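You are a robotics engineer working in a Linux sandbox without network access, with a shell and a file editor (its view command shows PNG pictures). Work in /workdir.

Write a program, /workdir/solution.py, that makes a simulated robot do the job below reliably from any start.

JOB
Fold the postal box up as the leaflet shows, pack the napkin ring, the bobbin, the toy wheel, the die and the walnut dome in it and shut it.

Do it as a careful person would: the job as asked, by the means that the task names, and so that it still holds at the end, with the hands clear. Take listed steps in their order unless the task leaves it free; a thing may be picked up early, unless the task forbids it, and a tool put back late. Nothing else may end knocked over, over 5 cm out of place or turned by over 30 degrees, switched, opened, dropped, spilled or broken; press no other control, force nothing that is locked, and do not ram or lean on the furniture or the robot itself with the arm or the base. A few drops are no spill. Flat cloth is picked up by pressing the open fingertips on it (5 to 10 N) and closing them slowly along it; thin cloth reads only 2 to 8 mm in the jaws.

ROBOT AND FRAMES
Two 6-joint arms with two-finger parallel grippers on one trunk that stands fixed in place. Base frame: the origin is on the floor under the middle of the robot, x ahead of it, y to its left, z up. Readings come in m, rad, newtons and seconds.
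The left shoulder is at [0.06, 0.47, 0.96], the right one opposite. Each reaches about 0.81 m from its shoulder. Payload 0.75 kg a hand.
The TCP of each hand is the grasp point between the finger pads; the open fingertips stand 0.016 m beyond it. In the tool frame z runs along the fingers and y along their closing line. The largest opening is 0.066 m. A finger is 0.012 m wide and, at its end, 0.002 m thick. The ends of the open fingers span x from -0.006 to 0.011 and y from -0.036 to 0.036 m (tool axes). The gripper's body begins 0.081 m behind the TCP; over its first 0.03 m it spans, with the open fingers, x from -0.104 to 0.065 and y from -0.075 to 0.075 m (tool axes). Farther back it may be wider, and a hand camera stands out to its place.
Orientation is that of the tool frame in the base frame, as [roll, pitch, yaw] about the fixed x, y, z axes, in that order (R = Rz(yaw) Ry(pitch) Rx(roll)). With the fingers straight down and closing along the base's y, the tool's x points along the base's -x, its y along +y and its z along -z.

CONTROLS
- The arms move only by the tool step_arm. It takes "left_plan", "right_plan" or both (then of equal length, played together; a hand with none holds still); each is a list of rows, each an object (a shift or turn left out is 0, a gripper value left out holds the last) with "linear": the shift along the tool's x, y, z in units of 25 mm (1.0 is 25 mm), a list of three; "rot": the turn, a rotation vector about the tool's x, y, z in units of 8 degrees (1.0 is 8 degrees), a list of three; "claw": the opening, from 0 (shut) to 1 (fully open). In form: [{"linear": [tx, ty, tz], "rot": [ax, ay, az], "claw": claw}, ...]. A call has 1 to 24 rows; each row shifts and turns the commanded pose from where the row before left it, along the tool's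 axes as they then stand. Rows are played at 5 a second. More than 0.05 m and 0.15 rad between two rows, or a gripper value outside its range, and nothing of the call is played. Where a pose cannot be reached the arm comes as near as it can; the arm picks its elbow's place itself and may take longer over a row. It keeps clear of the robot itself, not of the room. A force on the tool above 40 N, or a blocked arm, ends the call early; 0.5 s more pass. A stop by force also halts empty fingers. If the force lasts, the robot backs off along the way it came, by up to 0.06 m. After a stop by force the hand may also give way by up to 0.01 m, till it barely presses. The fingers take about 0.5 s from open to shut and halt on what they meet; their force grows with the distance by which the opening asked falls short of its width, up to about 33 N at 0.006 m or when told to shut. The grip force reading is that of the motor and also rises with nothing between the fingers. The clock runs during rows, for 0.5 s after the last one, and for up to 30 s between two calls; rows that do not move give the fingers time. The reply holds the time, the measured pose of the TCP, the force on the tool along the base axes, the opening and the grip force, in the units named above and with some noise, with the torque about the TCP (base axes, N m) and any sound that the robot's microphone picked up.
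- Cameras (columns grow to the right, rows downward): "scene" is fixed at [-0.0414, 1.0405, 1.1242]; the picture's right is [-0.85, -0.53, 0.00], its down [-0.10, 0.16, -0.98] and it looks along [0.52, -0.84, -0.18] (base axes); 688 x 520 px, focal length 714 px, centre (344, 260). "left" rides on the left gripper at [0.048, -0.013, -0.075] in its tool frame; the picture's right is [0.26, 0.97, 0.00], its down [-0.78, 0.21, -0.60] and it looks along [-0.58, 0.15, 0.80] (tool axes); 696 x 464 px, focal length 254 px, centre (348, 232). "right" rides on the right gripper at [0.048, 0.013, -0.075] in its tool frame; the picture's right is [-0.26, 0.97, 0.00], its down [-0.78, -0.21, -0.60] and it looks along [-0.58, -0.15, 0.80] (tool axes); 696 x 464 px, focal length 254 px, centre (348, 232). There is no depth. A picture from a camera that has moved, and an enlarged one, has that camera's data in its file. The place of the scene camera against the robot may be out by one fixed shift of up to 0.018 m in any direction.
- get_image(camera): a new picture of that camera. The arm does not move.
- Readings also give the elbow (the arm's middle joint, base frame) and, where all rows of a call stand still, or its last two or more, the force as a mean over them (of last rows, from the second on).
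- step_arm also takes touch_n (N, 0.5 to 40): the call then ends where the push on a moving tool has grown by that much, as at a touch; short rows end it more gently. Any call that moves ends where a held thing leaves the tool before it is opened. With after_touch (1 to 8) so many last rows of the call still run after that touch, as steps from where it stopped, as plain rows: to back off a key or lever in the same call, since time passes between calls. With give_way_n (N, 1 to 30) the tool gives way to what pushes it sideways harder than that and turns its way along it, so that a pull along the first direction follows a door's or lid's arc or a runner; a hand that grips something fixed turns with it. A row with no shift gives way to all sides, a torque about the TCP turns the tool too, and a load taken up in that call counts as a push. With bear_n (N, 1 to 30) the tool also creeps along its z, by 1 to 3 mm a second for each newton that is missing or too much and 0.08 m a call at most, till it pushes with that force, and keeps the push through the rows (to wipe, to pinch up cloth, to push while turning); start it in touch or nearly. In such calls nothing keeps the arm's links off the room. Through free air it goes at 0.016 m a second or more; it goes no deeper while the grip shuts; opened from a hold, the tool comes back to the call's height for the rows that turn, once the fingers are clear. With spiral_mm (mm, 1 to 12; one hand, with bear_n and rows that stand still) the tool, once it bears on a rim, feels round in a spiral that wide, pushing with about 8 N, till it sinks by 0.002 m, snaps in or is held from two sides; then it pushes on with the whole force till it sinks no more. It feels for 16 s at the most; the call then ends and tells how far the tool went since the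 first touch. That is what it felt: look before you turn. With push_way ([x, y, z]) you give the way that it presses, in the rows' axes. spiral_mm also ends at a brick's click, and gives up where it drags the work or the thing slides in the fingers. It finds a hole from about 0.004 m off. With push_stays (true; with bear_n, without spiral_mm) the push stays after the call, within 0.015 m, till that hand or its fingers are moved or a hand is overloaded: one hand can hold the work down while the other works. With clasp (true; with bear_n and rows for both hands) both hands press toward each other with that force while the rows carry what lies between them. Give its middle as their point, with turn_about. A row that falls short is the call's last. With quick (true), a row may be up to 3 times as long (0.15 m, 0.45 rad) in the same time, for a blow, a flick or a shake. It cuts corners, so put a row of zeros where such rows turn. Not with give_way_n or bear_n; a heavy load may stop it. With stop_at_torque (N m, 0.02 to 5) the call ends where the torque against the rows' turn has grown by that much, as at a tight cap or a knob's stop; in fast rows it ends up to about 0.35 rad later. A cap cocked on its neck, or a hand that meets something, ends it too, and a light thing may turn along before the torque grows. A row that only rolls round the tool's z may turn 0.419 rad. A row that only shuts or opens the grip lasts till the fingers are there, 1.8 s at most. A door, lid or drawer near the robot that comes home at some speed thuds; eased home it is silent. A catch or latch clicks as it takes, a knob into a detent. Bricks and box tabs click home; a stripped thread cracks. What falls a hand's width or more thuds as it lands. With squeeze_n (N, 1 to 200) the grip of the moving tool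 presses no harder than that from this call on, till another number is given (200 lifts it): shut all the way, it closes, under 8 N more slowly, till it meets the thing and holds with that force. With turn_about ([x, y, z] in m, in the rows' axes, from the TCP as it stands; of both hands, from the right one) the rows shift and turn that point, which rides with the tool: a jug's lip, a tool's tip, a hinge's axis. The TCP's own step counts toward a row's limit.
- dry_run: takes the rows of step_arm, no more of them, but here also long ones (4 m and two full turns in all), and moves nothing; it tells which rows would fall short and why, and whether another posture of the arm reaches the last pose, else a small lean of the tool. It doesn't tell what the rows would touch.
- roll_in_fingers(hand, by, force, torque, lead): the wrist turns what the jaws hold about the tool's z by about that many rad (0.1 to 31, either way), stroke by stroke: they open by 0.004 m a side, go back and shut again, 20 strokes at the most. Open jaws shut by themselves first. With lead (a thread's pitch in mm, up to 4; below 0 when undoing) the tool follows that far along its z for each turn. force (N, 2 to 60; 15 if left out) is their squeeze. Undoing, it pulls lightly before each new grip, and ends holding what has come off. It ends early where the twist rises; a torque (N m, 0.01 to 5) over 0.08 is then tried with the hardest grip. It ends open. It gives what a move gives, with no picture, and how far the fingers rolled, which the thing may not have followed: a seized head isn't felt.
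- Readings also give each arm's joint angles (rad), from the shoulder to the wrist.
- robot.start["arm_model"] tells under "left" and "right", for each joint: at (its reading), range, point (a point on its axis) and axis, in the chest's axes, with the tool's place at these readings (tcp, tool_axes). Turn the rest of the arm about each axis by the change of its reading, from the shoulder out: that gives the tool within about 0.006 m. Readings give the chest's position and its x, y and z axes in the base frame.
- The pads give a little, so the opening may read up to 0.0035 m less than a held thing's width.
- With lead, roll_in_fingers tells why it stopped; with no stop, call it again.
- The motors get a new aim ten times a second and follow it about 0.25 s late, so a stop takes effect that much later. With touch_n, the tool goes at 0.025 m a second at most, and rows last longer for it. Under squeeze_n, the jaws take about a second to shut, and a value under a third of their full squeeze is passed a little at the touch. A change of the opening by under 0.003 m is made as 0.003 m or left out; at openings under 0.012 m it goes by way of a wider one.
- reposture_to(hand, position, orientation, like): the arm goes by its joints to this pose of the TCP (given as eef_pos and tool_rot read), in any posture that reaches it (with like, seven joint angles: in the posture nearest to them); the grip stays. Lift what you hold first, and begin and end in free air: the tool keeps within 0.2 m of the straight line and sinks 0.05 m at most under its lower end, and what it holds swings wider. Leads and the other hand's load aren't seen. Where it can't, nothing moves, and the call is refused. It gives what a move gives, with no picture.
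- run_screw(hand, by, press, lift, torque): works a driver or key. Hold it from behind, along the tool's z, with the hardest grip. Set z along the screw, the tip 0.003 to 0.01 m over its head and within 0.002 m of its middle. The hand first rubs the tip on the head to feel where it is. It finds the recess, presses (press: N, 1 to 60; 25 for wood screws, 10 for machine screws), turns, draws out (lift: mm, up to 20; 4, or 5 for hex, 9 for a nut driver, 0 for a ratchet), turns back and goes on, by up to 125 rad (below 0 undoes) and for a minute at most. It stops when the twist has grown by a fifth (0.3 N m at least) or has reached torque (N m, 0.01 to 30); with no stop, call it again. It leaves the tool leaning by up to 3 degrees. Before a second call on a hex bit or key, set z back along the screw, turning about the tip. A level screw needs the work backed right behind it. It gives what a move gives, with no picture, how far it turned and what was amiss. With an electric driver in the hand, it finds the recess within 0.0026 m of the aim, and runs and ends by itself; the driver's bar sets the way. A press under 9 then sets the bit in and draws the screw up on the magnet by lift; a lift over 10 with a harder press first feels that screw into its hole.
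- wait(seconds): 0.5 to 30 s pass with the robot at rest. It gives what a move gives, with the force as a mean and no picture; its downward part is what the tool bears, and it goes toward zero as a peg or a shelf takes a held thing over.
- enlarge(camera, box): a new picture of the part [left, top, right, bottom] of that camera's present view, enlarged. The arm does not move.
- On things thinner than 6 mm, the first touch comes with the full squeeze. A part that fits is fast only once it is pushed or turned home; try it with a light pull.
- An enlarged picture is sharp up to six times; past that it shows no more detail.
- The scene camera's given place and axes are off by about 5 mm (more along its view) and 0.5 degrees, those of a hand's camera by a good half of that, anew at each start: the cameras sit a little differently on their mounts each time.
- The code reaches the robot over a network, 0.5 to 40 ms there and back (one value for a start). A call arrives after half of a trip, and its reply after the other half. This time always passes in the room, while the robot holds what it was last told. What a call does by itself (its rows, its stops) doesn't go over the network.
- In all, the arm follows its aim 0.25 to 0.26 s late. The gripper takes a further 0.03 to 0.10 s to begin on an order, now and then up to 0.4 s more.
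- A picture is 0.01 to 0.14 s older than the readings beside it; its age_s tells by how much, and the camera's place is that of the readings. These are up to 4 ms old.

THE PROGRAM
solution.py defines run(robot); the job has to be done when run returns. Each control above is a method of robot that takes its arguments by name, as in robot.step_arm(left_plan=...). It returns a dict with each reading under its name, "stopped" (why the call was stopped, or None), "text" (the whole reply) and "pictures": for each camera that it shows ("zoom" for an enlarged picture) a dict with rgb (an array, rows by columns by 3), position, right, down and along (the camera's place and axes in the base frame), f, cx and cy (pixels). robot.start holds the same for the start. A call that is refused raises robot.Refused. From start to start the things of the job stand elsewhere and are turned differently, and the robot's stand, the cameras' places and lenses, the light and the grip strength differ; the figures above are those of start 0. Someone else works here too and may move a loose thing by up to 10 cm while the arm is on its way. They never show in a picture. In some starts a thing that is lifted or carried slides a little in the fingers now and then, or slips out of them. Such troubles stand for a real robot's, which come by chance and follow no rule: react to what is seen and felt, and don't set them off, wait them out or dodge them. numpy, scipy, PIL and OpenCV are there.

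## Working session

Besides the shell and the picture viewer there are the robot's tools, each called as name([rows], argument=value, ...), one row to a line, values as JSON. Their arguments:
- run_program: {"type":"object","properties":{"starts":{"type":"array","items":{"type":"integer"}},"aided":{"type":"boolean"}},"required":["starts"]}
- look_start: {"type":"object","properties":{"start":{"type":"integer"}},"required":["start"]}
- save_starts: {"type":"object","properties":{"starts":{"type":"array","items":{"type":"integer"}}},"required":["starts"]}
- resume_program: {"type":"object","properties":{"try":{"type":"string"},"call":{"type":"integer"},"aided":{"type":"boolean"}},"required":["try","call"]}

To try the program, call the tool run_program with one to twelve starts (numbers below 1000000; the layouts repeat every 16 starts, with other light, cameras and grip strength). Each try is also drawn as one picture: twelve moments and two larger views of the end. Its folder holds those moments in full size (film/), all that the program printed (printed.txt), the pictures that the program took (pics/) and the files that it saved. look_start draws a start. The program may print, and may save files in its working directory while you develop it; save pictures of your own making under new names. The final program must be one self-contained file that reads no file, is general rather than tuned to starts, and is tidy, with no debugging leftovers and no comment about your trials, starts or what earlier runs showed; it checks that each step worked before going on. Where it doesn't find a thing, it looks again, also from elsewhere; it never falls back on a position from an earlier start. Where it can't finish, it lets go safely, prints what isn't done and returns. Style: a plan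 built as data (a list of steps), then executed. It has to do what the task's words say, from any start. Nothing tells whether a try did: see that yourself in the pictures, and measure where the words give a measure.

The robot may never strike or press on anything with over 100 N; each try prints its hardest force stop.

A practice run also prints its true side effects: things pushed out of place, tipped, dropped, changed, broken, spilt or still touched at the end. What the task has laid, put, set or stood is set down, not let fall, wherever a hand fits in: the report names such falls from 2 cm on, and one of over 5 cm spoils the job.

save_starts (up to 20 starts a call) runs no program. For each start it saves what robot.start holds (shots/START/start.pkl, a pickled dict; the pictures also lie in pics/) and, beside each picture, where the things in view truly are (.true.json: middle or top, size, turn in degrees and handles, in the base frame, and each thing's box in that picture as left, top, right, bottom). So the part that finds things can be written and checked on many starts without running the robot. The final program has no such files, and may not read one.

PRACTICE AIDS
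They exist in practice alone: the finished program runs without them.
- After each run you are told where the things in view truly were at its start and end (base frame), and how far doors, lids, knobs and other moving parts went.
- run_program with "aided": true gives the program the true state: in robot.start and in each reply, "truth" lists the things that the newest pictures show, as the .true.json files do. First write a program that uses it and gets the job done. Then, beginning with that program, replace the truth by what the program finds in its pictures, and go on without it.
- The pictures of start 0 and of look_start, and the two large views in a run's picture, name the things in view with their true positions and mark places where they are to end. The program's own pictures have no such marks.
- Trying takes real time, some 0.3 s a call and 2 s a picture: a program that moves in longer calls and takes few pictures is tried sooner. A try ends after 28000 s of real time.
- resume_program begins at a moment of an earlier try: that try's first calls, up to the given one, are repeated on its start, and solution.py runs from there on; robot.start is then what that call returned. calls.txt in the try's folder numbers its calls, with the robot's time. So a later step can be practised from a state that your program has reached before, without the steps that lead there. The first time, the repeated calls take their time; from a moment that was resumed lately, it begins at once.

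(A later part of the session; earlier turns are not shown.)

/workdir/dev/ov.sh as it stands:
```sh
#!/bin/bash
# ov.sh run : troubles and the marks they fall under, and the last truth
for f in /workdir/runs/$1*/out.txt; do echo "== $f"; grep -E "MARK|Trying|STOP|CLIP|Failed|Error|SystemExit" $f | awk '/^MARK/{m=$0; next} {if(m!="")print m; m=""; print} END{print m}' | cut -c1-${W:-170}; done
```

run_program(starts=[0,14,2,8,9,13,15,4], aided=true)

```text
start 0: the program did not end by itself; ended at 984 s after 487 calls; force stops 0; side effects: none; picture: runs/104_start0/film.png
truly, at the start (base frame, m): postal box middle [0.539, -0.195, 0.741], turned 179.0 degrees; napkin ring middle [0.47, 0.077, 0.754], turned -84.0 degrees; postal box inside top [0.539, -0.196, 0.743], turned 179.0 degrees; bobbin middle [0.589, 0.221, 0.756], turned -76.0 degrees; toy wheel middle [0.591, 0.071, 0.75], turned -118.0 degrees; die middle [0.695, 0.192, 0.755], turned -42.0 degrees; walnut dome middle [0.663, 0.124, 0.754], turned -111.0 degrees; postal box right front ear middle [0.438, -0.083, 0.741], turned to -0.0 degrees (shut 90.0, open 0.0); cross divider middle [0.328, 0.602, 0.771], turned -90.0 degrees; cross divider middle [0.28, 0.602, 0.771], turned -90.0 degrees; postal box right side middle [0.436, -0.193, 0.741], turned to 0.0 degrees (shut 90.0, open 0.0); cross divider middle [0.376, 0.602, 0.771], turned -90.0 degrees; small slotted board middle [0.328, 0.603, 0.749], turned -90.0 degrees; postal box front wall middle [0.541, -0.086, 0.741], turned to -0.0 degrees (shut 90.0, open 0.0); postal box wall top middle [0.541, -0.061, 0.741], turned to 0.0 degrees (shut 90.0, open 0.0); postal box inner wall middle [0.541, -0.037, 0.741],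 turned to 0.0 degrees (shut 90.0, open 0.0)
truly, at the end (base frame, m): postal box middle [0.478, 0.005, 0.741], turned -178.0 degrees; napkin ring middle [0.552, 0.292, 0.754], turned -84.0 degrees; postal box inside top [0.478, 0.003, 0.743], turned -178.0 degrees; bobbin middle [0.589, 0.221, 0.756], turned -76.0 degrees; toy wheel middle [0.652, 0.275, 0.75], turned -118.0 degrees; die middle [0.695, 0.192, 0.755], turned -42.0 degrees; walnut dome middle [0.663, 0.124, 0.754], turned -111.0 degrees; postal box right back ear middle [0.422, -0.08, 0.764], turned to 89.4 degrees (shut 90.0, open 0.0); postal box back wall middle [0.481, -0.103, 0.741], turned to 0.0 degrees (shut 90.0, open 0.0); postal box left back ear middle [0.539, -0.076, 0.765], turned to 89.6 degrees (shut 90.0, open 0.0); postal box inner wall middle [0.473, 0.161, 0.751], turned to 24.9 degrees (shut 90.0, open 0.0); postal box right side middle [0.395, 0.002, 0.763], turned to 86.4 degrees (shut 90.0, open 0.0); postal box left side middle [0.561, 0.008, 0.763], turned to 85.6 degrees (shut 90.0, open 0.0); postal box wall top middle [0.474, 0.138, 0.742], turned to 0.4 degrees (shut 90.0, open 0.0); postal box front wall middle [0.474, 0.113, 0.742], turned to 0.3 degrees (shut 90.0, open 0.0); postal box right front ear middle [0.419, 0.087, 0.765], turned to 88.4 degrees (shut 90.0, open 0.0)
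truly, parts that move: postal box right front ear turns from 90 (shut) to 0 (open) degrees: -0 at the start, -39.7 to 170.6 on the way, 88.4 at the end; postal box right side turns from 90 (shut) to 0 (open) degrees: 0 at the start, 0 to 151.8 on the way, 86.4 at the end; postal box front wall turns from 90 (shut) to 0 (open) degrees: -0 at the start, -2.2 to 1 on the way, 0.3 at the end; postal box wall top turns from 90 (shut) to 0 (open) degrees: 0 at the start, -0.3 to 14.9 on the way, 0.4 at the end; postal box inner wall turns from 90 (shut) to 0 (open) degrees: 0 at the start, -0.1 to 54.3 on the way, 24.9 at the end; postal box back wall turns from 90 (shut) to 0 (open) degrees: -0 at the start, -0.8 to 0.3 on the way, 0 at the end; postal box left back ear turns from 90 (shut) to 0 (open) degrees: 0 at the start, -27.9 to 169.7 on the way, 89.6 at the end; postal box left side turns from 90 (shut) to 0 (open) degrees: 0 at the start, 0 to 148.5 on the way, 85.6 at the end

start 14: the program ran to its end; ended at 1599 s after 766 calls; force stops 0; side effects: none; picture: runs/104_start14/film.png
truly, at the start (base frame, m): postal box middle [0.531, -0.196, 0.741], turned -175.0 degrees; napkin ring middle [0.456, 0.033, 0.754], turned -90.0 degrees; postal box inside top [0.531, -0.197, 0.743], turned -175.0 degrees; bobbin middle [0.549, 0.169, 0.756], turned -86.0 degrees; toy wheel middle [0.604, 0.059, 0.75], turned -82.0 degrees; die middle [0.572, 0.23, 0.755], turned -72.0 degrees; walnut dome middle [0.642, 0.137, 0.754], turned -84.0 degrees; postal box right side middle [0.428, -0.205, 0.741], turned to 0.0 degrees (shut 90.0, open 0.0); postal box right front ear middle [0.418, -0.095, 0.741], turned to -0.0 degrees (shut 90.0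, open 0.0); postal box right back ear middle [0.438, -0.312, 0.741], turned to 0.0 degrees (shut 90.0, open 0.0); postal box front wall middle [0.521, -0.088, 0.741], turned to -0.0 degrees (shut 90.0, open 0.0); postal box wall top middle [0.519, -0.063, 0.741], turned to 0.0 degrees (shut 90.0, open 0.0); postal box inner wall middle [0.517, -0.039, 0.741], turned to 0.0 degrees (shut 90.0, open 0.0); postal box back wall middle [0.54, -0.304, 0.741], turned to -0.0 degrees (shut 90.0, open 0.0); brass corner pin middle [0.347, 0.433, 0.788], turned -90.0 degrees; brass corner pin middle [0.299, 0.433, 0.788], turned -90.0 degrees
truly, at the end (base frame, m): postal box middle [0.477, 0.015, 0.741], turned -180.0 degrees; napkin ring middle [0.631, 0.267, 0.754], turned -45.0 degrees; postal box inside top [0.477, 0.013, 0.743], turned -180.0 degrees; bobbin middle [0.548, 0.306, 0.756], turned -56.0 degrees; toy wheel middle [0.604, 0.059, 0.75], turned -82.0 degrees; die middle [0.572, 0.23, 0.755], turned -72.0 degrees; walnut dome middle [0.642, 0.137, 0.754], turned -84.0 degrees; brass corner pin middle [0.299, 0.481, 0.788], turned -90.0 degrees; brass corner pin middle [0.299, 0.433, 0.788], turned -90.0 degrees; brass corner pin middle [0.347, 0.481, 0.788], turned -90.0 degrees; brass corner pin middle [0.347, 0.433, 0.788], turned -90.0 degrees; drilled pin block middle [0.323, 0.457, 0.758], turned -90.0 degrees; cross divider middle [0.328, 0.602, 0.771], turned -90.0 degrees; cross divider middle [0.376, 0.602, 0.771], turned -90.0 degrees; small slotted board middle [0.328, 0.603, 0.749], turned -90.0 degrees; walnut bay lid middle [0.46, 0.468, 0.756], turned -90.0 degrees
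truly, parts that move: postal box right side turns from 90 (shut) to 0 (open) degrees: 0 at the start, 0 to 151.6 on the way, 87.7 at the end; postal box right front ear turns from 90 (shut) to 0 (open) degrees: -0 at the start, -38.3 to 171.4 on the way, 88.5 at the end; postal box right back ear turns from 90 (shut) to 0 (open) degrees: 0 at the start, -38.7 to 171.7 on the way, 87.7 at the end; postal box front wall turns from 90 (shut) to 0 (open) degrees: -0 at the start, -1.5 to 90.7 on the way, 52.3 at the end; postal box wall top turns from 90 (shut) to 0 (open) degrees: 0 at the start, -0.3 to 26.5 on the way, 12 at the end; postal box inner wall turns from 90 (shut) to 0 (open) degrees: 0 at the start, 0 to 154.5 on the way, 86 at the end; postal box back wall turns from 90 (shut) to 0 (open) degrees: -0 at the start, -0.8 to 1.2 on the way, 0.1 at the end; postal box left front ear turns from 90 (shut) to 0 (open) degrees: -0 at the start, -41.8 to 170.3 on the way, 88.9 at the end

start 2: the program ran to its end; ended at 1887 s after 927 calls; force stops 2, the hardest at 48 N; side effects: none; picture: runs/104_start2/film.png
truly, at the start (base frame, m): postal box middle [0.293, -0.206, 0.741], turned 138.0 degrees; napkin ring middle [0.449, 0.036, 0.754], turned -128.0 degrees; postal box inside top [0.292, -0.207, 0.743], turned 138.0 degrees; bobbin middle [0.49, 0.09, 0.756], turned -117.0 degrees; toy wheel middle [0.46, -0.045, 0.75], turned -143.0 degrees; die middle [0.545, -0.037, 0.755], turned -132.0 degrees; walnut dome middle [0.59, -0.097, 0.754], turned -157.0 degrees; leaflet middle [0.411, -0.426, 0.873], turned -135.0 degrees; postal box left side middle [0.369, -0.275, 0.741], turned to 0.0 degrees (shut 90.0, open 0.0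); postal box left front ear middle [0.444, -0.194, 0.741], turned to -0.0 degrees (shut 90.0, open 0.0); postal box right front ear middle [0.292, -0.055, 0.741], turned to -0.0 degrees (shut 90.0, open 0.0); postal box left back ear middle [0.296, -0.355, 0.741], turned to 0.0 degrees (shut 90.0, open 0.0); postal box inner wall middle [0.4, -0.089, 0.741], turned to 0.0 degrees (shut 90.0, open 0.0); postal box wall top middle [0.383, -0.107, 0.741], turned to 0.0 degrees (shut 90.0, open 0.0); postal box front wall middle [0.366, -0.126, 0.741], turned to -0.0 degrees (shut 90.0, open 0.0); postal box back wall middle [0.22, -0.286, 0.741], turned to -0.0 degrees (shut 90.0, open 0.0)
truly, at the end (base frame, m): postal box middle [0.409, -0.039, 0.741], turned 144.0 degrees; postal box inside top [0.408, -0.041, 0.743], turned 144.0 degrees; leaflet middle [0.411, -0.426, 0.873], turned -135.0 degrees
truly, parts that move: postal box left side turns from 90 (shut) to 0 (open) degrees: 0 at the start, 0 to 149.3 on the way, 89.6 at the end; postal box left front ear turns from 90 (shut) to 0 (open) degrees: -0 at the start, -29.8 to 169.8 on the way, 89.5 at the end; postal box right front ear turns from 90 (shut) to 0 (open) degrees: -0 at the start, -31.1 to 170.8 on the way, 89.5 at the end; postal box left back ear turns from 90 (shut) to 0 (open) degrees: 0 at the start, -30.2 to 171.6 on the way, 89.6 at the end; postal box inner wall turns from 90 (shut) to 0 (open) degrees: 0 at the start, -0.2 to 154.5 on the way, 98.9 at the end; postal box wall top turns from 90 (shut) to 0 (open) degrees: 0 at the start, -0.4 to 82.7 on the way, 80 at the end; postal box front wall turns from 90 (shut) to 0 (open) degrees: -0 at the start, -2.5 to 90.8 on the way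, 89.4 at the end; postal box back wall turns from 90 (shut) to 0 (open) degrees: -0 at the start, -2 to 90.6 on the way, 87.3 at the end

start 8: the program ran to its end; ended at 2016 s after 984 calls; force stops 0; side effects: none; picture: runs/104_start8/film.png
truly, at the start (base frame, m): postal box middle [0.265, -0.175, 0.741], turned 138.0 degrees; napkin ring middle [0.471, -0.032, 0.754], turned -155.0 degrees; postal box inside top [0.264, -0.176, 0.743], turned 138.0 degrees; bobbin middle [0.555, 0.063, 0.756], turned -162.0 degrees; toy wheel middle [0.509, -0.136, 0.75], turned -169.0 degrees; die middle [0.579, -0.002, 0.755], turned -113.0 degrees; walnut dome middle [0.568, -0.097, 0.754], turned -155.0 degrees; leaflet middle [0.44, -0.408, 0.873], turned -136.0 degrees; postal box left side middle [0.342, -0.244, 0.741], turned to 0.0 degrees (shut 90.0, open 0.0); postal box left front ear middle [0.415, -0.161, 0.741], turned to -0.0 degrees (shut 90.0, open 0.0); postal box left back ear middle [0.27, -0.324, 0.741], turned to 0.0 degrees (shut 90.0, open 0.0); postal box right front ear middle [0.261, -0.024, 0.741], turned to -0.0 degrees (shut 90.0, open 0.0); postal box inner wall middle [0.369, -0.057, 0.741], turned to 0.0 degrees (shut 90.0, open 0.0); postal box wall top middle [0.353, -0.076, 0.741], turned to 0.0 degrees (shut 90.0, open 0.0); postal box front wall middle [0.337, -0.094, 0.741], turned to -0.0 degrees (shut 90.0, open 0.0); postal box back wall middle [0.193, -0.256, 0.741], turned to -0.0 degrees (shut 90.0, open 0.0)
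truly, at the end (base frame, m): postal box inside top [0.412, -0.005, 0.743], turned 158.0 degrees; leaflet middle [0.44, -0.408, 0.873], turned -136.0 degrees; brass corner pin middle [0.518, 0.378, 0.788], turned -135.0 degrees; brass corner pin middle [0.552, 0.412, 0.788], turned -135.0 degrees; brass corner pin middle [0.552, 0.344, 0.788], turned -135.0 degrees; brass corner pin middle [0.586, 0.378, 0.788], turned -135.0 degrees; drilled pin block middle [0.552, 0.378, 0.758], turned -135.0 degrees
truly, parts that move: postal box left side turns from 90 (shut) to 0 (open) degrees: 0 at the start, 0 to 151.4 on the way, 90 at the end; postal box left front ear turns from 90 (shut) to 0 (open) degrees: -0 at the start, -38.6 to 171.1 on the way, 89.6 at the end; postal box left back ear turns from 90 (shut) to 0 (open) degrees: 0 at the start, -39.1 to 169.7 on the way, 89.3 at the end; postal box right front ear turns from 90 (shut) to 0 (open) degrees: -0 at the start, -27.1 to 171.7 on the way, 89.6 at the end; postal box inner wall turns from 90 (shut) to 0 (open) degrees: 0 at the start, 0 to 154.5 on the way, 100 at the end; postal box wall top turns from 90 (shut) to 0 (open) degrees: 0 at the start, -0.4 to 81.7 on the way, 78.9 at the end; postal box front wall turns from 90 (shut) to 0 (open) degrees: -0 at the start, -2.3 to 90.8 on the way, 89.4 at the end; postal box back wall turns from 90 (shut) to 0 (open) degrees: -0 at the start, -2.6 to 90.6 on the way, 87.2 at the end

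start 9: the program ran to its end; ended at 1803 s after 901 calls; force stops 1, the hardest at 44 N; side effects: none; picture: runs/104_start9/film.png
truly, at the start (base frame, m): postal box middle [0.305, -0.189, 0.741], turned 125.0 degrees; napkin ring middle [0.467, -0.006, 0.754], turned -119.0 degrees; postal box inside top [0.303, -0.19, 0.743], turned 125.0 degrees; bobbin middle [0.499, 0.078, 0.756], turned -147.0 degrees; toy wheel middle [0.503, -0.073, 0.75], turned -99.0 degrees; die middle [0.617, -0.068, 0.755], turned -158.0 degrees; walnut dome middle [0.568, -0.173, 0.754], turned -121.0 degrees; leaflet middle [0.418, -0.435, 0.873], turned -135.0 degrees; postal box right front ear middle [0.336, -0.042, 0.741], turned to -0.0 degrees (shut 90.0, open 0.0); postal box left side middle [0.364, -0.274, 0.741], turned to 0.0 degrees (shut 90.0, open 0.0); postal box left front ear middle [0.454, -0.21, 0.741], turned to -0.0 degrees (shut 90.0, open 0.0); postal box inner wall middle [0.434, -0.099, 0.741], turned to 0.0 degrees (shut 90.0, open 0.0); postal box wall top middle [0.414, -0.113, 0.741], turned to 0.0 degrees (shut 90.0, open 0.0); postal box left back ear middle [0.276, -0.335, 0.741], turned to 0.0 degrees (shut 90.0, open 0.0); postal box right side middle [0.245, -0.105, 0.741], turned to 0.0 degrees (shut 90.0, open 0.0); postal box front wall middle [0.393, -0.127, 0.741], turned to -0.0 degrees (shut 90.0, open 0.0)
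truly, at the end (base frame, m): postal box inside top [0.432, -0.001, 0.743], turned 141.0 degrees; leaflet middle [0.418, -0.435, 0.873], turned -135.0 degrees; brass corner pin middle [0.518, 0.378, 0.788], turned -135.0 degrees; brass corner pin middle [0.552, 0.412, 0.788], turned -135.0 degrees; brass corner pin middle [0.552, 0.344, 0.788], turned -135.0 degrees; brass corner pin middle [0.586, 0.378, 0.788], turned -135.0 degrees; drilled pin block middle [0.552, 0.378, 0.758], turned -135.0 degrees
truly, parts that move: postal box right front ear turns from 90 (shut) to 0 (open) degrees: -0 at the start, -32.8 to 170.3 on the way, 89.5 at the end; postal box left side turns from 90 (shut) to 0 (open) degrees: 0 at the start, 0 to 151.1 on the way, 89.5 at the end; postal box left front ear turns from 90 (shut) to 0 (open) degrees: -0 at the start, -38.2 to 171.7 on the way, 89.5 at the end; postal box inner wall turns from 90 (shut) to 0 (open) degrees: 0 at the start, -1.4 to 122.4 on the way, 95.6 at the end; postal box wall top turns from 90 (shut) to 0 (open) degrees: 0 at the start, -0.4 to 85.8 on the way, 83.4 at the end; postal box left back ear turns from 90 (shut) to 0 (open) degrees: 0 at the start, -38.7 to 171.1 on the way, 89.8 at the end; postal box right side turns from 90 (shut) to 0 (open) degrees: 0 at the start, 0 to 149.9 on the way, 89.5 at the end; postal box front wall turns from 90 (shut) to 0 (open) degrees: -0 at the start, -1 to 90.7 on the way, 89.3 at the end

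start 13: the program ran to its end; ended at 1961 s after 952 calls; force stops 1, the hardest at 40 N; side effects: none; picture: runs/104_start13/film.png
truly, at the start (base frame, m): postal box middle [0.27, -0.239, 0.741], turned 124.0 degrees; napkin ring middle [0.471, -0.063, 0.754], turned -118.0 degrees; postal box inside top [0.269, -0.24, 0.743], turned 124.0 degrees; bobbin middle [0.488, 0.062, 0.756], turned -115.0 degrees; toy wheel middle [0.36, -0.028, 0.75], turned -165.0 degrees; die middle [0.533, -0.163, 0.755], turned -89.0 degrees; walnut dome middle [0.569, -0.092, 0.754], turned -126.0 degrees; leaflet middle [0.42, -0.425, 0.873], turned -135.0 degrees; postal box left side middle [0.327, -0.325, 0.741], turned to 0.0 degrees (shut 90.0, open 0.0); postal box left front ear middle [0.419, -0.264, 0.741], turned to -0.0 degrees (shut 90.0, open 0.0); postal box right front ear middle [0.306, -0.092, 0.741], turned to -0.0 degrees (shut 90.0, open 0.0); postal box front wall middle [0.361, -0.179, 0.741], turned to -0.0 degrees (shut 90.0, open 0.0); postal box wall top middle [0.381, -0.166, 0.741], turned to -0.0 degrees (shut 90.0, open 0.0); postal box left back ear middle [0.237, -0.384, 0.741], turned to 0.0 degrees (shut 90.0, open 0.0); postal box inner wall middle [0.402, -0.152, 0.742], turned to 0.0 degrees (shut 90.0, open 0.0); postal box right side middle [0.213, -0.153, 0.741], turned to 0.0 degrees (shut 90.0, open 0.0)
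truly, at the end (base frame, m): postal box middle [0.423, -0.029, 0.741], turned 144.0 degrees; postal box inside top [0.422, -0.03, 0.743], turned 144.0 degrees; leaflet middle [0.42, -0.425, 0.873], turned -135.0 degrees
truly, parts that move: postal box left side turns from 90 (shut) to 0 (open) degrees: 0 at the start, 0 to 153.2 on the way, 89.6 at the end; postal box left front ear turns from 90 (shut) to 0 (open) degrees: -0 at the start, -48.7 to 169.5 on the way, 89.5 at the end; postal box right front ear turns from 90 (shut) to 0 (open) degrees: -0 at the start, -30.1 to 169.9 on the way, 89.5 at the end; postal box front wall turns from 90 (shut) to 0 (open) degrees: -0 at the start, -1.7 to 90.8 on the way, 89.4 at the end; postal box wall top turns from 90 (shut) to 0 (open) degrees: -0 at the start, -0.4 to 81.1 on the way, 79.4 at the end; postal box left back ear turns from 90 (shut) to 0 (open) degrees: 0 at the start, -49.1 to 169.7 on the way, 89.6 at the end; postal box inner wall turns from 90 (shut) to 0 (open) degrees: 0 at the start, -1.4 to 122.9 on the way, 99.5 at the end; postal box right side turns from 90 (shut) to 0 (open) degrees: 0 at the start, 0 to 149.2 on the way, 89.6 at the end

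start 15: the program ran to its end; ended at 2052 s after 977 calls; force stops 1, the hardest at 40 N; side effects: none; picture: runs/104_start15/film.png
truly, at the start (base frame, m): postal box middle [0.308, -0.209, 0.741], turned 140.0 degrees; napkin ring middle [0.46, 0.038, 0.754], turned -167.0 degrees; postal box inside top [0.307, -0.211, 0.743], turned 140.0 degrees; bobbin middle [0.519, 0.08, 0.756], turned -146.0 degrees; toy wheel middle [0.514, -0.096, 0.75], turned -135.0 degrees; die middle [0.545, 0.003, 0.755], turned -97.0 degrees; walnut dome middle [0.591, -0.114, 0.754], turned -120.0 degrees; leaflet middle [0.424, -0.413, 0.873], turned -133.0 degrees; postal box left side middle [0.388, -0.276, 0.741], turned to 0.0 degrees (shut 90.0, open 0.0); postal box left front ear middle [0.458, -0.191, 0.741], turned to -0.0 degrees (shut 90.0, open 0.0); postal box left back ear middle [0.319, -0.358, 0.741], turned to 0.0 degrees (shut 90.0, open 0.0); postal box front wall middle [0.378, -0.126, 0.741], turned to -0.0 degrees (shut 90.0, open 0.0); postal box back wall middle [0.239, -0.293, 0.741], turned to -0.0 degrees (shut 90.0, open 0.0); postal box wall top middle [0.394, -0.107, 0.741], turned to 0.0 degrees (shut 90.0, open 0.0); postal box inner wall middle [0.409, -0.088, 0.741], turned to 0.0 degrees (shut 90.0, open 0.0); postal box right side middle [0.229, -0.143, 0.741], turned to 0.0 degrees (shut 90.0, open 0.0)
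truly, at the end (base frame, m): postal box middle [0.425, -0.032, 0.741], turned 143.0 degrees; postal box inside top [0.424, -0.034, 0.743], turned 143.0 degrees; leaflet middle [0.424, -0.413, 0.873], turned -133.0 degrees; brass corner pin middle [0.518, 0.378, 0.788], turned -135.0 degrees; brass corner pin middle [0.552, 0.412, 0.788], turned -135.0 degrees; brass corner pin middle [0.552, 0.344, 0.788], turned -135.0 degrees; brass corner pin middle [0.586, 0.378, 0.788], turned -135.0 degrees; drilled pin block middle [0.552, 0.378, 0.758], turned -135.0 degrees
truly, parts that move: postal box left side turns from 90 (shut) to 0 (open) degrees: 0 at the start, 0 to 151.5 on the way, 89.4 at the end; postal box left front ear turns from 90 (shut) to 0 (open) degrees: -0 at the start, -37.8 to 171.8 on the way, 89.5 at the end; postal box left back ear turns from 90 (shut) to 0 (open) degrees: 0 at the start, -38.3 to 171.1 on the way, 89.8 at the end; postal box front wall turns from 90 (shut) to 0 (open) degrees: -0 at the start, -1.1 to 90.7 on the way, 89.4 at the end; postal box back wall turns from 90 (shut) to 0 (open) degrees: -0 at the start, -2 to 90.6 on the way, 87.4 at the end; postal box wall top turns from 90 (shut) to 0 (open) degrees: 0 at the start, -0.4 to 82.5 on the way, 82 at the end; postal box inner wall turns from 90 (shut) to 0 (open) degrees: 0 at the start, -1.4 to 123.2 on the way, 97 at the end; postal box right side turns from 90 (shut) to 0 (open) degrees: 0 at the start, 0 to 151.1 on the way, 89.4 at the end

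start 4: the program ran to its end; ended at 1863 s after 923 calls; force stops 0; side effects: none; picture: runs/104_start4/film.png
truly, at the start (base frame, m): postal box middle [0.295, -0.21, 0.741], turned 130.0 degrees; napkin ring middle [0.428, 0.033, 0.754], turned -147.0 degrees; postal box inside top [0.294, -0.211, 0.743], turned 130.0 degrees; bobbin middle [0.492, 0.074, 0.756], turned -161.0 degrees; toy wheel middle [0.491, -0.021, 0.75], turned -155.0 degrees; die middle [0.563, -0.118, 0.755], turned -114.0 degrees; walnut dome middle [0.592, -0.06, 0.754], turned -144.0 degrees; leaflet middle [0.407, -0.428, 0.873], turned -133.0 degrees; postal box left side middle [0.361, -0.289, 0.741], turned to 0.0 degrees (shut 90.0, open 0.0); postal box left front ear middle [0.446, -0.218, 0.741], turned to -0.0 degrees (shut 90.0, open 0.0); postal box left back ear middle [0.279, -0.358, 0.742], turned to 0.0 degrees (shut 90.0, open 0.0); postal box right front ear middle [0.313, -0.06, 0.741], turned to -0.0 degrees (shut 90.0, open 0.0); postal box front wall middle [0.378, -0.14, 0.741], turned to 0.0 degrees (shut 90.0, open 0.0); postal box wall top middle [0.397, -0.124, 0.741], turned to 0.0 degrees (shut 90.0, open 0.0); postal box inner wall middle [0.416, -0.109, 0.741], turned to 0.0 degrees (shut 90.0, open 0.0); postal box back wall middle [0.212, -0.28, 0.741], turned to -0.0 degrees (shut 90.0, open 0.0)
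truly, at the end (base frame, m): postal box middle [0.402, -0.041, 0.741], turned 143.0 degrees; postal box inside top [0.401, -0.042, 0.743], turned 143.0 degrees; leaflet middle [0.407, -0.428, 0.873], turned -133.0 degrees; brass corner pin middle [0.518, 0.378, 0.788], turned -135.0 degrees; brass corner pin middle [0.552, 0.412, 0.788], turned -135.0 degrees; brass corner pin middle [0.552, 0.344, 0.788], turned -135.0 degrees; brass corner pin middle [0.586, 0.378, 0.788], turned -135.0 degrees; drilled pin block middle [0.552, 0.378, 0.758], turned -135.0 degrees
truly, parts that move: postal box left side turns from 90 (shut) to 0 (open) degrees: 0 at the start, 0 to 150 on the way, 89.4 at the end; postal box left front ear turns from 90 (shut) to 0 (open) degrees: -0 at the start, -32.8 to 172 on the way, 89.5 at the end; postal box left back ear turns from 90 (shut) to 0 (open) degrees: 0 at the start, -33.3 to 172 on the way, 89.6 at the end; postal box right front ear turns from 90 (shut) to 0 (open) degrees: -0 at the start, -27.9 to 172 on the way, 89.5 at the end; postal box front wall turns from 90 (shut) to 0 (open) degrees: 0 at the start, -3.1 to 90.8 on the way, 89.4 at the end; postal box wall top turns from 90 (shut) to 0 (open) degrees: 0 at the start, -0.4 to 81.2 on the way, 80.2 at the end; postal box inner wall turns from 90 (shut) to 0 (open) degrees: 0 at the start, 0 to 122.8 on the way, 98.7 at the end; postal box back wall turns from 90 (shut) to 0 (open) degrees: -0 at the start, -2.8 to 90.6 on the way, 87.2 at the end
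```

```bash
cd /workdir; dev/ov.sh 104; tail -5 runs/104_start0/out.txt | cut -c1-200; cat runs/104_start0/printed.txt | tail
```

```text
== /workdir/runs/104_start0/out.txt
MARK 65 168s 365s  [1] fold the right side to 55 degrees
   STOP 94 stopped in row 4 (right hand): the held thing left the tool; the commanded pose is now the measured one
MARK 201 413s 554s  [4] fold the left side to 55 degrees
   STOP 217 stopped in row 5 (right hand): the held thing left the tool; the commanded pose is now the measured one
MARK 226 461s 591s  [5] fold the left side to 84 degrees
   STOP 252 stopped in row 2 (right hand): the held thing left the tool; the commanded pose is now the measured one
MARK 428 857s 902s  [10] fold the inner wall to 16 degrees
   STOP 447 stopped in row 1 (right hand): the held thing left the tool; the commanded pose is now the measured one
MARK 452 901s 933s  [11] bend the inner wall to 40 degrees
== /workdir/runs/104_start13/out.txt
MARK 166 361s 516s  [5] fold the left side to 84 degrees
   STOP 183 stopped in row 1 (right hand): the held thing left the tool; the commanded pose is now the measured one
MARK 292 599s 742s  [9] turn the left back ear in
Trying to turn the left back ear in: the napkin ring was not where it had been seen.
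MARK 486 991s 1078s  [14] lock the front wall
   STOP 513 stopped in row 2 (left hand): the held thing left the tool; the commanded pose is now the measured one
MARK 534 1070s 1407s  [15] fold the right lid wing to 50 degrees
   STOP 582 stopped in row 5 (right hand): the held thing left the tool; the commanded pose is now the measured one
MARK 607 1212s 1514s  [17] fold the left lid wing to 50 degrees
   STOP 617 stopped in row 1 (right hand): the force on the tool passed its limit at 40 N (the readings are from after the stop); th
Trying to fold the left lid wing to 50 degrees: a move of the right arm was stopped in row 1 (right hand): the force on the tool passed its limit at 40 N (the readings ar
MARK 950 1955s 2049s  [30] end
== /workdir/runs/104_start14/out.txt
MARK 82 207s 403s  [2] fold the right side to 84 degrees
   STOP 94 stopped in row 1 (right hand): the held thing left the tool; the commanded pose is now the measured one
MARK 104 243s 433s  [3] fold the left side to 24 degrees
   STOP 159 stopped in row 3 (right hand): the held thing left the tool; the commanded pose is now the measured one
MARK 588 1191s 1466s  [14] lock the front wall
   CLIP 621 row 11 (row 11: the arm would meet the other arm; short by 0.004 m and 0.0 rad)
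   CLIP 664 row 12 (row 12: the arm would meet the other arm; short by 0.012 m and 0.0 rad)
   CLIP 707 row 12 (row 12: the arm would meet the other arm; short by 0.013 m and 0.0 rad)
   STOP 746 stopped in row 3 (left hand): the held thing left the tool; the commanded pose is now the measured one
   STOP 750 stopped in row 2 (left hand): the held thing left the tool; the commanded pose is now the measured one
   CLIP 756 row 12 (row 12: the arm would meet the other arm; short by 0.008 m and 0.0 rad)
    raise Failed(f"could not {step.what}")
lib.Failed: could not lock the front wall

== /workdir/runs/104_start15/out.txt
MARK 25 63s 72s  [0] fold the right side to 24 degrees
   STOP 112 stopped in row 5 (right hand): the force on the tool passed its limit at 40 N (the readings are from after the stop); th
Trying to fold the right side to 24 degrees: a move of the right arm was stopped in row 5 (right hand): the force on the tool passed its limit at 40 N (the readings are f
MARK 531 1092s 1362s  [14] lock the front wall
   STOP 561 stopped in row 2 (left hand): the held thing left the tool; the commanded pose is now the measured one
MARK 823 1698s 1812s  [24] pack the bobbin
Trying to pack the bobbin: the bobbin has moved.
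MARK 974 2040s 2057s  [30] end
== /workdir/runs/104_start2/out.txt
MARK 158 344s 488s  [4] fold the left side to 55 degrees
   STOP 172 stopped in row 5 (right hand): the force on the tool passed its limit at 40 N (the readings are from after the stop); th
Trying to fold the left side to 55 degrees: a move of the right arm was stopped in row 5 (right hand): the force on the tool passed its limit at 40 N (the readings are fr
MARK 504 1000s 1010s  [14] lock the front wall
   STOP 533 stopped in row 6 (left hand): the held thing left the tool; the commanded pose is now the measured one
MARK 556 1086s 1394s  [15] fold the right lid wing to 50 degrees
   STOP 614 stopped in row 5 (right hand): the held thing left the tool; the commanded pose is now the measured one
MARK 652 1283s 1541s  [17] fold the left lid wing to 50 degrees
   STOP 689 stopped in row 1 (right hand): the held thing left the tool; the commanded pose is now the measured one
   STOP 691 stopped in row 9 (right hand): the force on the tool passed its limit at 48 N (the readings are from after the stop); th
Trying to fold the left lid wing to 50 degrees: a move of the right arm was stopped in row 9 (right hand): the force on the tool passed its limit at 48 N (the readings ar
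   STOP 692 stopped in row 2 (right hand): the held thing left the tool; the commanded pose is now the measured one
MARK 924 1876s 1978s  [30] end
== /workdir/runs/104_start4/out.txt
MARK 25 59s 69s  [0] fold the right side to 24 degrees
Trying to fold the right side to 24 degrees: the bobbin was not where it had been seen.
MARK 314 639s 733s  [9] turn the left back ear in
Trying to turn the left back ear in: the bobbin was not where it had been seen.
MARK 674 1327s 1562s  [19] fold the lid flap to 25 degrees
   STOP 724 stopped in row 4 (right hand): the held thing left the tool; the commanded pose is now the measured one
MARK 920 1853s 1952s  [30] end
== /workdir/runs/104_start8/out.txt
MARK 92 217s 382s  [2] fold the right side to 84 degrees
   STOP 104 stopped in row 1 (right hand): the held thing left the tool; the commanded pose is now the measured one
MARK 508 995s 954s  [14] lock the front wall
Trying to lock the front wall: the inner wall does not go over.
   STOP 589 stopped in row 13 (left hand): the held thing left the tool; the commanded pose is now the measured one
MARK 887 1799s 1837s  [27] pack the walnut dome
Trying to pack the walnut dome: the walnut dome is not in the fingers.
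MARK 982 2006s 1988s  [30] end
== /workdir/runs/104_start9/out.txt
MARK 177 372s 517s  [5] fold the left side to 84 degrees
   STOP 190 stopped in row 2 (right hand): the held thing left the tool; the commanded pose is now the measured one
MARK 589 1129s 1419s  [17] fold the left lid wing to 50 degrees
   STOP 646 stopped in row 11 (right hand): the force on the tool passed its limit at 44 N (the readings are from after the stop); t
Trying to fold the left lid wing to 50 degrees: a move of the right arm was stopped in row 11 (right hand): the force on the tool passed its limit at 44 N (the readings a
   STOP 647 stopped in row 2 (right hand): the held thing left the tool; the commanded pose is now the measured one
MARK 898 1792s 1917s  [30] end
   T 482 {right back ear: 89, right side: 86, box: (0.478, 0.005, 92.0, 0)}
  doubt 0.8  482 look r n 139 good 0.91 dx [14.1 13.3 -0.2] err [-3.4  0.3] -0.2 
  route from [0.004 0.475] 92 -> here left cost 0.15 score 1.16 {'most': 108} (1, 0)
   T 486 {inner wall: 25, wall top: 0}
  486 look r n 52 good 0.96 dx [0.1 0.7 0.2] err [-3.   0.2] -0.2 
```

View /workdir/runs/104_start8/film.png

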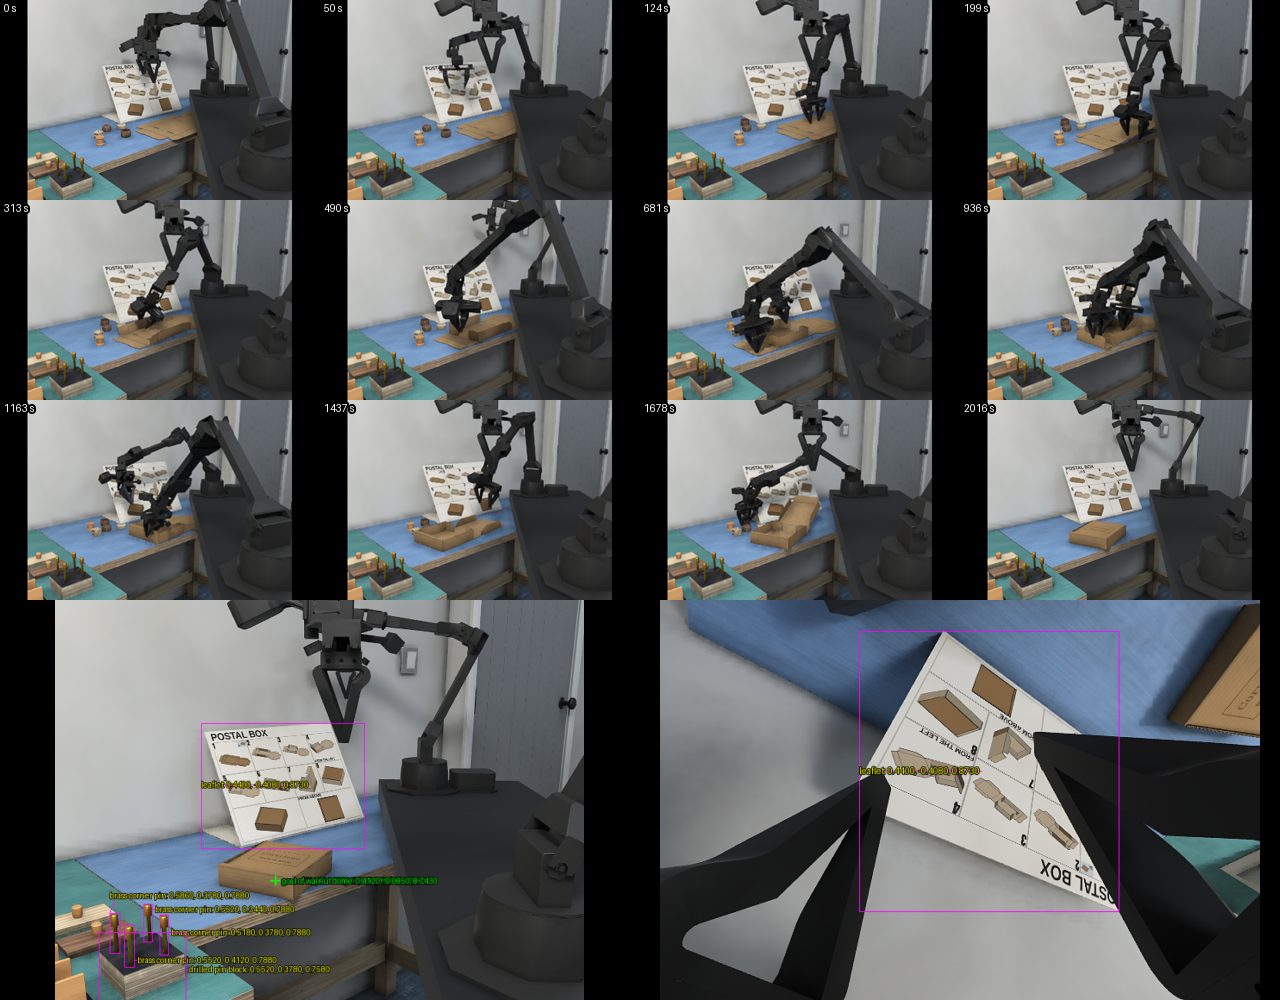

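```bash
cd /workdir && for s in 2 4 8 9 13 15; do echo "== $s"; awk '/^MARK.*\[28\]/{p=1} p' runs/104_start$s/out.txt | grep -E " T |look|MARK|home|Trying" | cut -c1-200 | tail -7; done
```

```text
== 2
   T 894 {lid: 65, lid flap: 57, back wall: 91, left lid wing: 88, left back ear: 90, right back ear: 90, box: (0.407, -0.042, 55.0, 0), napkin ring: (0.412, -0.088, 0.757, 0), bobbin: (0.402, -0.044,
  894 look l n 74 good 1.00 dx [-8.3  2.8  0.1] err [ 8.5 -3.9] -0.9 {'lid': (67, 65), 'lid flap': (55, 57)}
 919 home: l tips [87.5 2.8 49.3] [21.8 2.7 42.2] lag [-0.2 -2.5 5. ] F [0. 1. 1.] w 66.1/66.0 sq 0
   T 924 {back wall: 87, lid: 95, left side: 90, right side: 90, box: (0.409, -0.039, 54.0, 0), bobbin: (0.405, -0.041, 0.759, 0), toy wheel: (0.358, -0.049, 0.753, 0), die: (0.453, -0.03, 0.758, 0), 
  doubt 8.3  924 look l n 157 good 0.99 dx [-7.  -0.5  0.4] err [ 7.9 -5.3] -0.2 {'back wall': (86, 87), 'lid': (93, 95)}
MARK 924 1876s 1978s  [29] press the lid home
MARK 924 1876s 1978s  [30] end
== 4
   T 887 {lid: 64, lid flap: 59, back wall: 91, left back ear: 90, right back ear: 90, wall top: 80, box: (0.401, -0.042, 53.0, 0), napkin ring: (0.406, -0.087, 0.757, 0), bobbin: (0.399, -0.045, 0.75
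  887 look l n 72 good 1.00 dx [-7.6  0.   0.3] err [3.8 2. ] 0.4 {'lid': (67, 64), 'lid flap': (57, 59)}
 915 home: l tips [87.7 1.3 49.7] [21.9 1.5 42.6] lag [-0.4 -1.3 4.6] F [-1. -2. 3.] w 66.1/66.0 sq 0
   T 920 {back wall: 87, lid: 94, right lid wing: 96}
  doubt 8.2  920 look l n 233 good 1.00 dx [-6.5  2.4  0.4] err [ 6.  -0.8] -0.3 {'back wall': (86, 87), 'lid': (93, 94)}
MARK 920 1853s 1952s  [29] press the lid home
MARK 920 1853s 1952s  [30] end
== 8
   T 969 {back wall: 87, left back ear: 89, right back ear: 89, lid: 95, left lid wing: 97, box: (0.411, -0.001, 68.0, 0), bobbin: (0.406, -0.011, 0.759, 0), toy wheel: (0.365, -0.023, 0.753, 0), die:
  doubt 8.7  969 look l n 141 good 1.00 dx [-5.8  2.6  0.1] err [3.5 1. ] 0.0 {'back wall': (86, 87), 'lid': (91, 95)}
MARK 969 1972s 1969s  [29] press the lid home
 978 home: l tips [42.4 0.8 38.9] [38.8 0.7 38.9] lag [-0.6 -0.6 3.6] F [2. 5. 5.] w 3.6/4.0 sq 0
   T 982 {napkin ring: (0.428, -0.051, 0.757, 0)}
  doubt 8.1  982 look l n 205 good 0.99 dx [ 1.4  0.7 -0.2] err [1.7 1. ] -0.2 {'back wall': (89, 87), 'lid': (90, 95)}
MARK 982 2006s 1988s  [30] end
== 9
   T 867 {lid: 68, back wall: 91, left back ear: 90, right back ear: 90}
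  867 look l n 75 good 1.00 dx [-2.   0.7  0. ] err [ 4.1 -2.6] -0.3 {'lid': (71, 68), 'lid flap': (49, 51)}
 893 home: l tips [87.4 1.5 48.4] [22. 1.6 41.4] lag [-0.3 -1.5 5.9] F [0. 1. 1.] w 65.8/66.0 sq 0
   T 898 {back wall: 87, lid: 95, right side: 90, left side: 90}
  doubt 7.6  898 look l n 225 good 1.00 dx [-1.2  3.8  0.4] err [ 6.3 -6.8] -0.1 {'back wall': (87, 87), 'lid': (93, 95)}
MARK 898 1792s 1917s  [29] press the lid home
MARK 898 1792s 1917s  [30] end
== 13
   T 936 {back wall: 88, lid: 95, left lid wing: 95, left side: 90, right side: 90, wall top: 79, inner wall: 100, box: (0.422, -0.028, 54.0, 0), napkin ring: (0.425, -0.079, 0.757, 0), bobbin: (0.416
  doubt 7.4  936 look l n 265 good 0.99 dx [-0.1  5.4  0.5] err [8.2 0.3] 1.2 {'back wall': (85, 88), 'lid': (90, 95)}
MARK 936 1918s 2028s  [29] press the lid home
 946 home: l tips [40.4 27.4 39.5] [40.4 23.8 39.5] lag [-0.4 -0.5 3. ] F [-2. -6. 12.] w 3.6/4.0 sq 0
   T 950 {back wall: 87}
  doubt 8.4  950 look l n 156 good 0.98 dx [-0.  -0.6  0.5] err [6.7 1.5] 1.2 {'back wall': (87, 87), 'lid': (92, 95)}
MARK 950 1955s 2049s  [30] end
== 15
   T 940 {lid: 68, back wall: 91, left back ear: 90, right back ear: 90}
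  940 look l n 66 good 1.00 dx [-2.8 -1.3  0.3] err [0.4 2.5] 0.7 {'lid': (70, 68), 'lid flap': (57, 58)}
 968 home: l tips [87.2 -0. 51.8] [21.5 0.1 44.7] lag [0. 0.1 2.5] F [2. 9. 1.] w 66.1/66.0 sq 0
   T 974 {back wall: 87, lid: 94, left lid wing: 96, lid flap: 86, box: (0.425, -0.032, 53.0, 0), napkin ring: (0.426, -0.082, 0.757, 0), bobbin: (0.419, -0.035, 0.76, 90), die: (0.469, -0.026, 0.758,
  doubt 8.3  974 look l n 150 good 0.99 dx [0.4 1.  0.2] err [0.3 0.5] 0.4 {'back wall': (87, 87), 'lid': (92, 94)}
MARK 974 2040s 2057s  [29] press the lid home
MARK 974 2040s 2057s  [30] end
```

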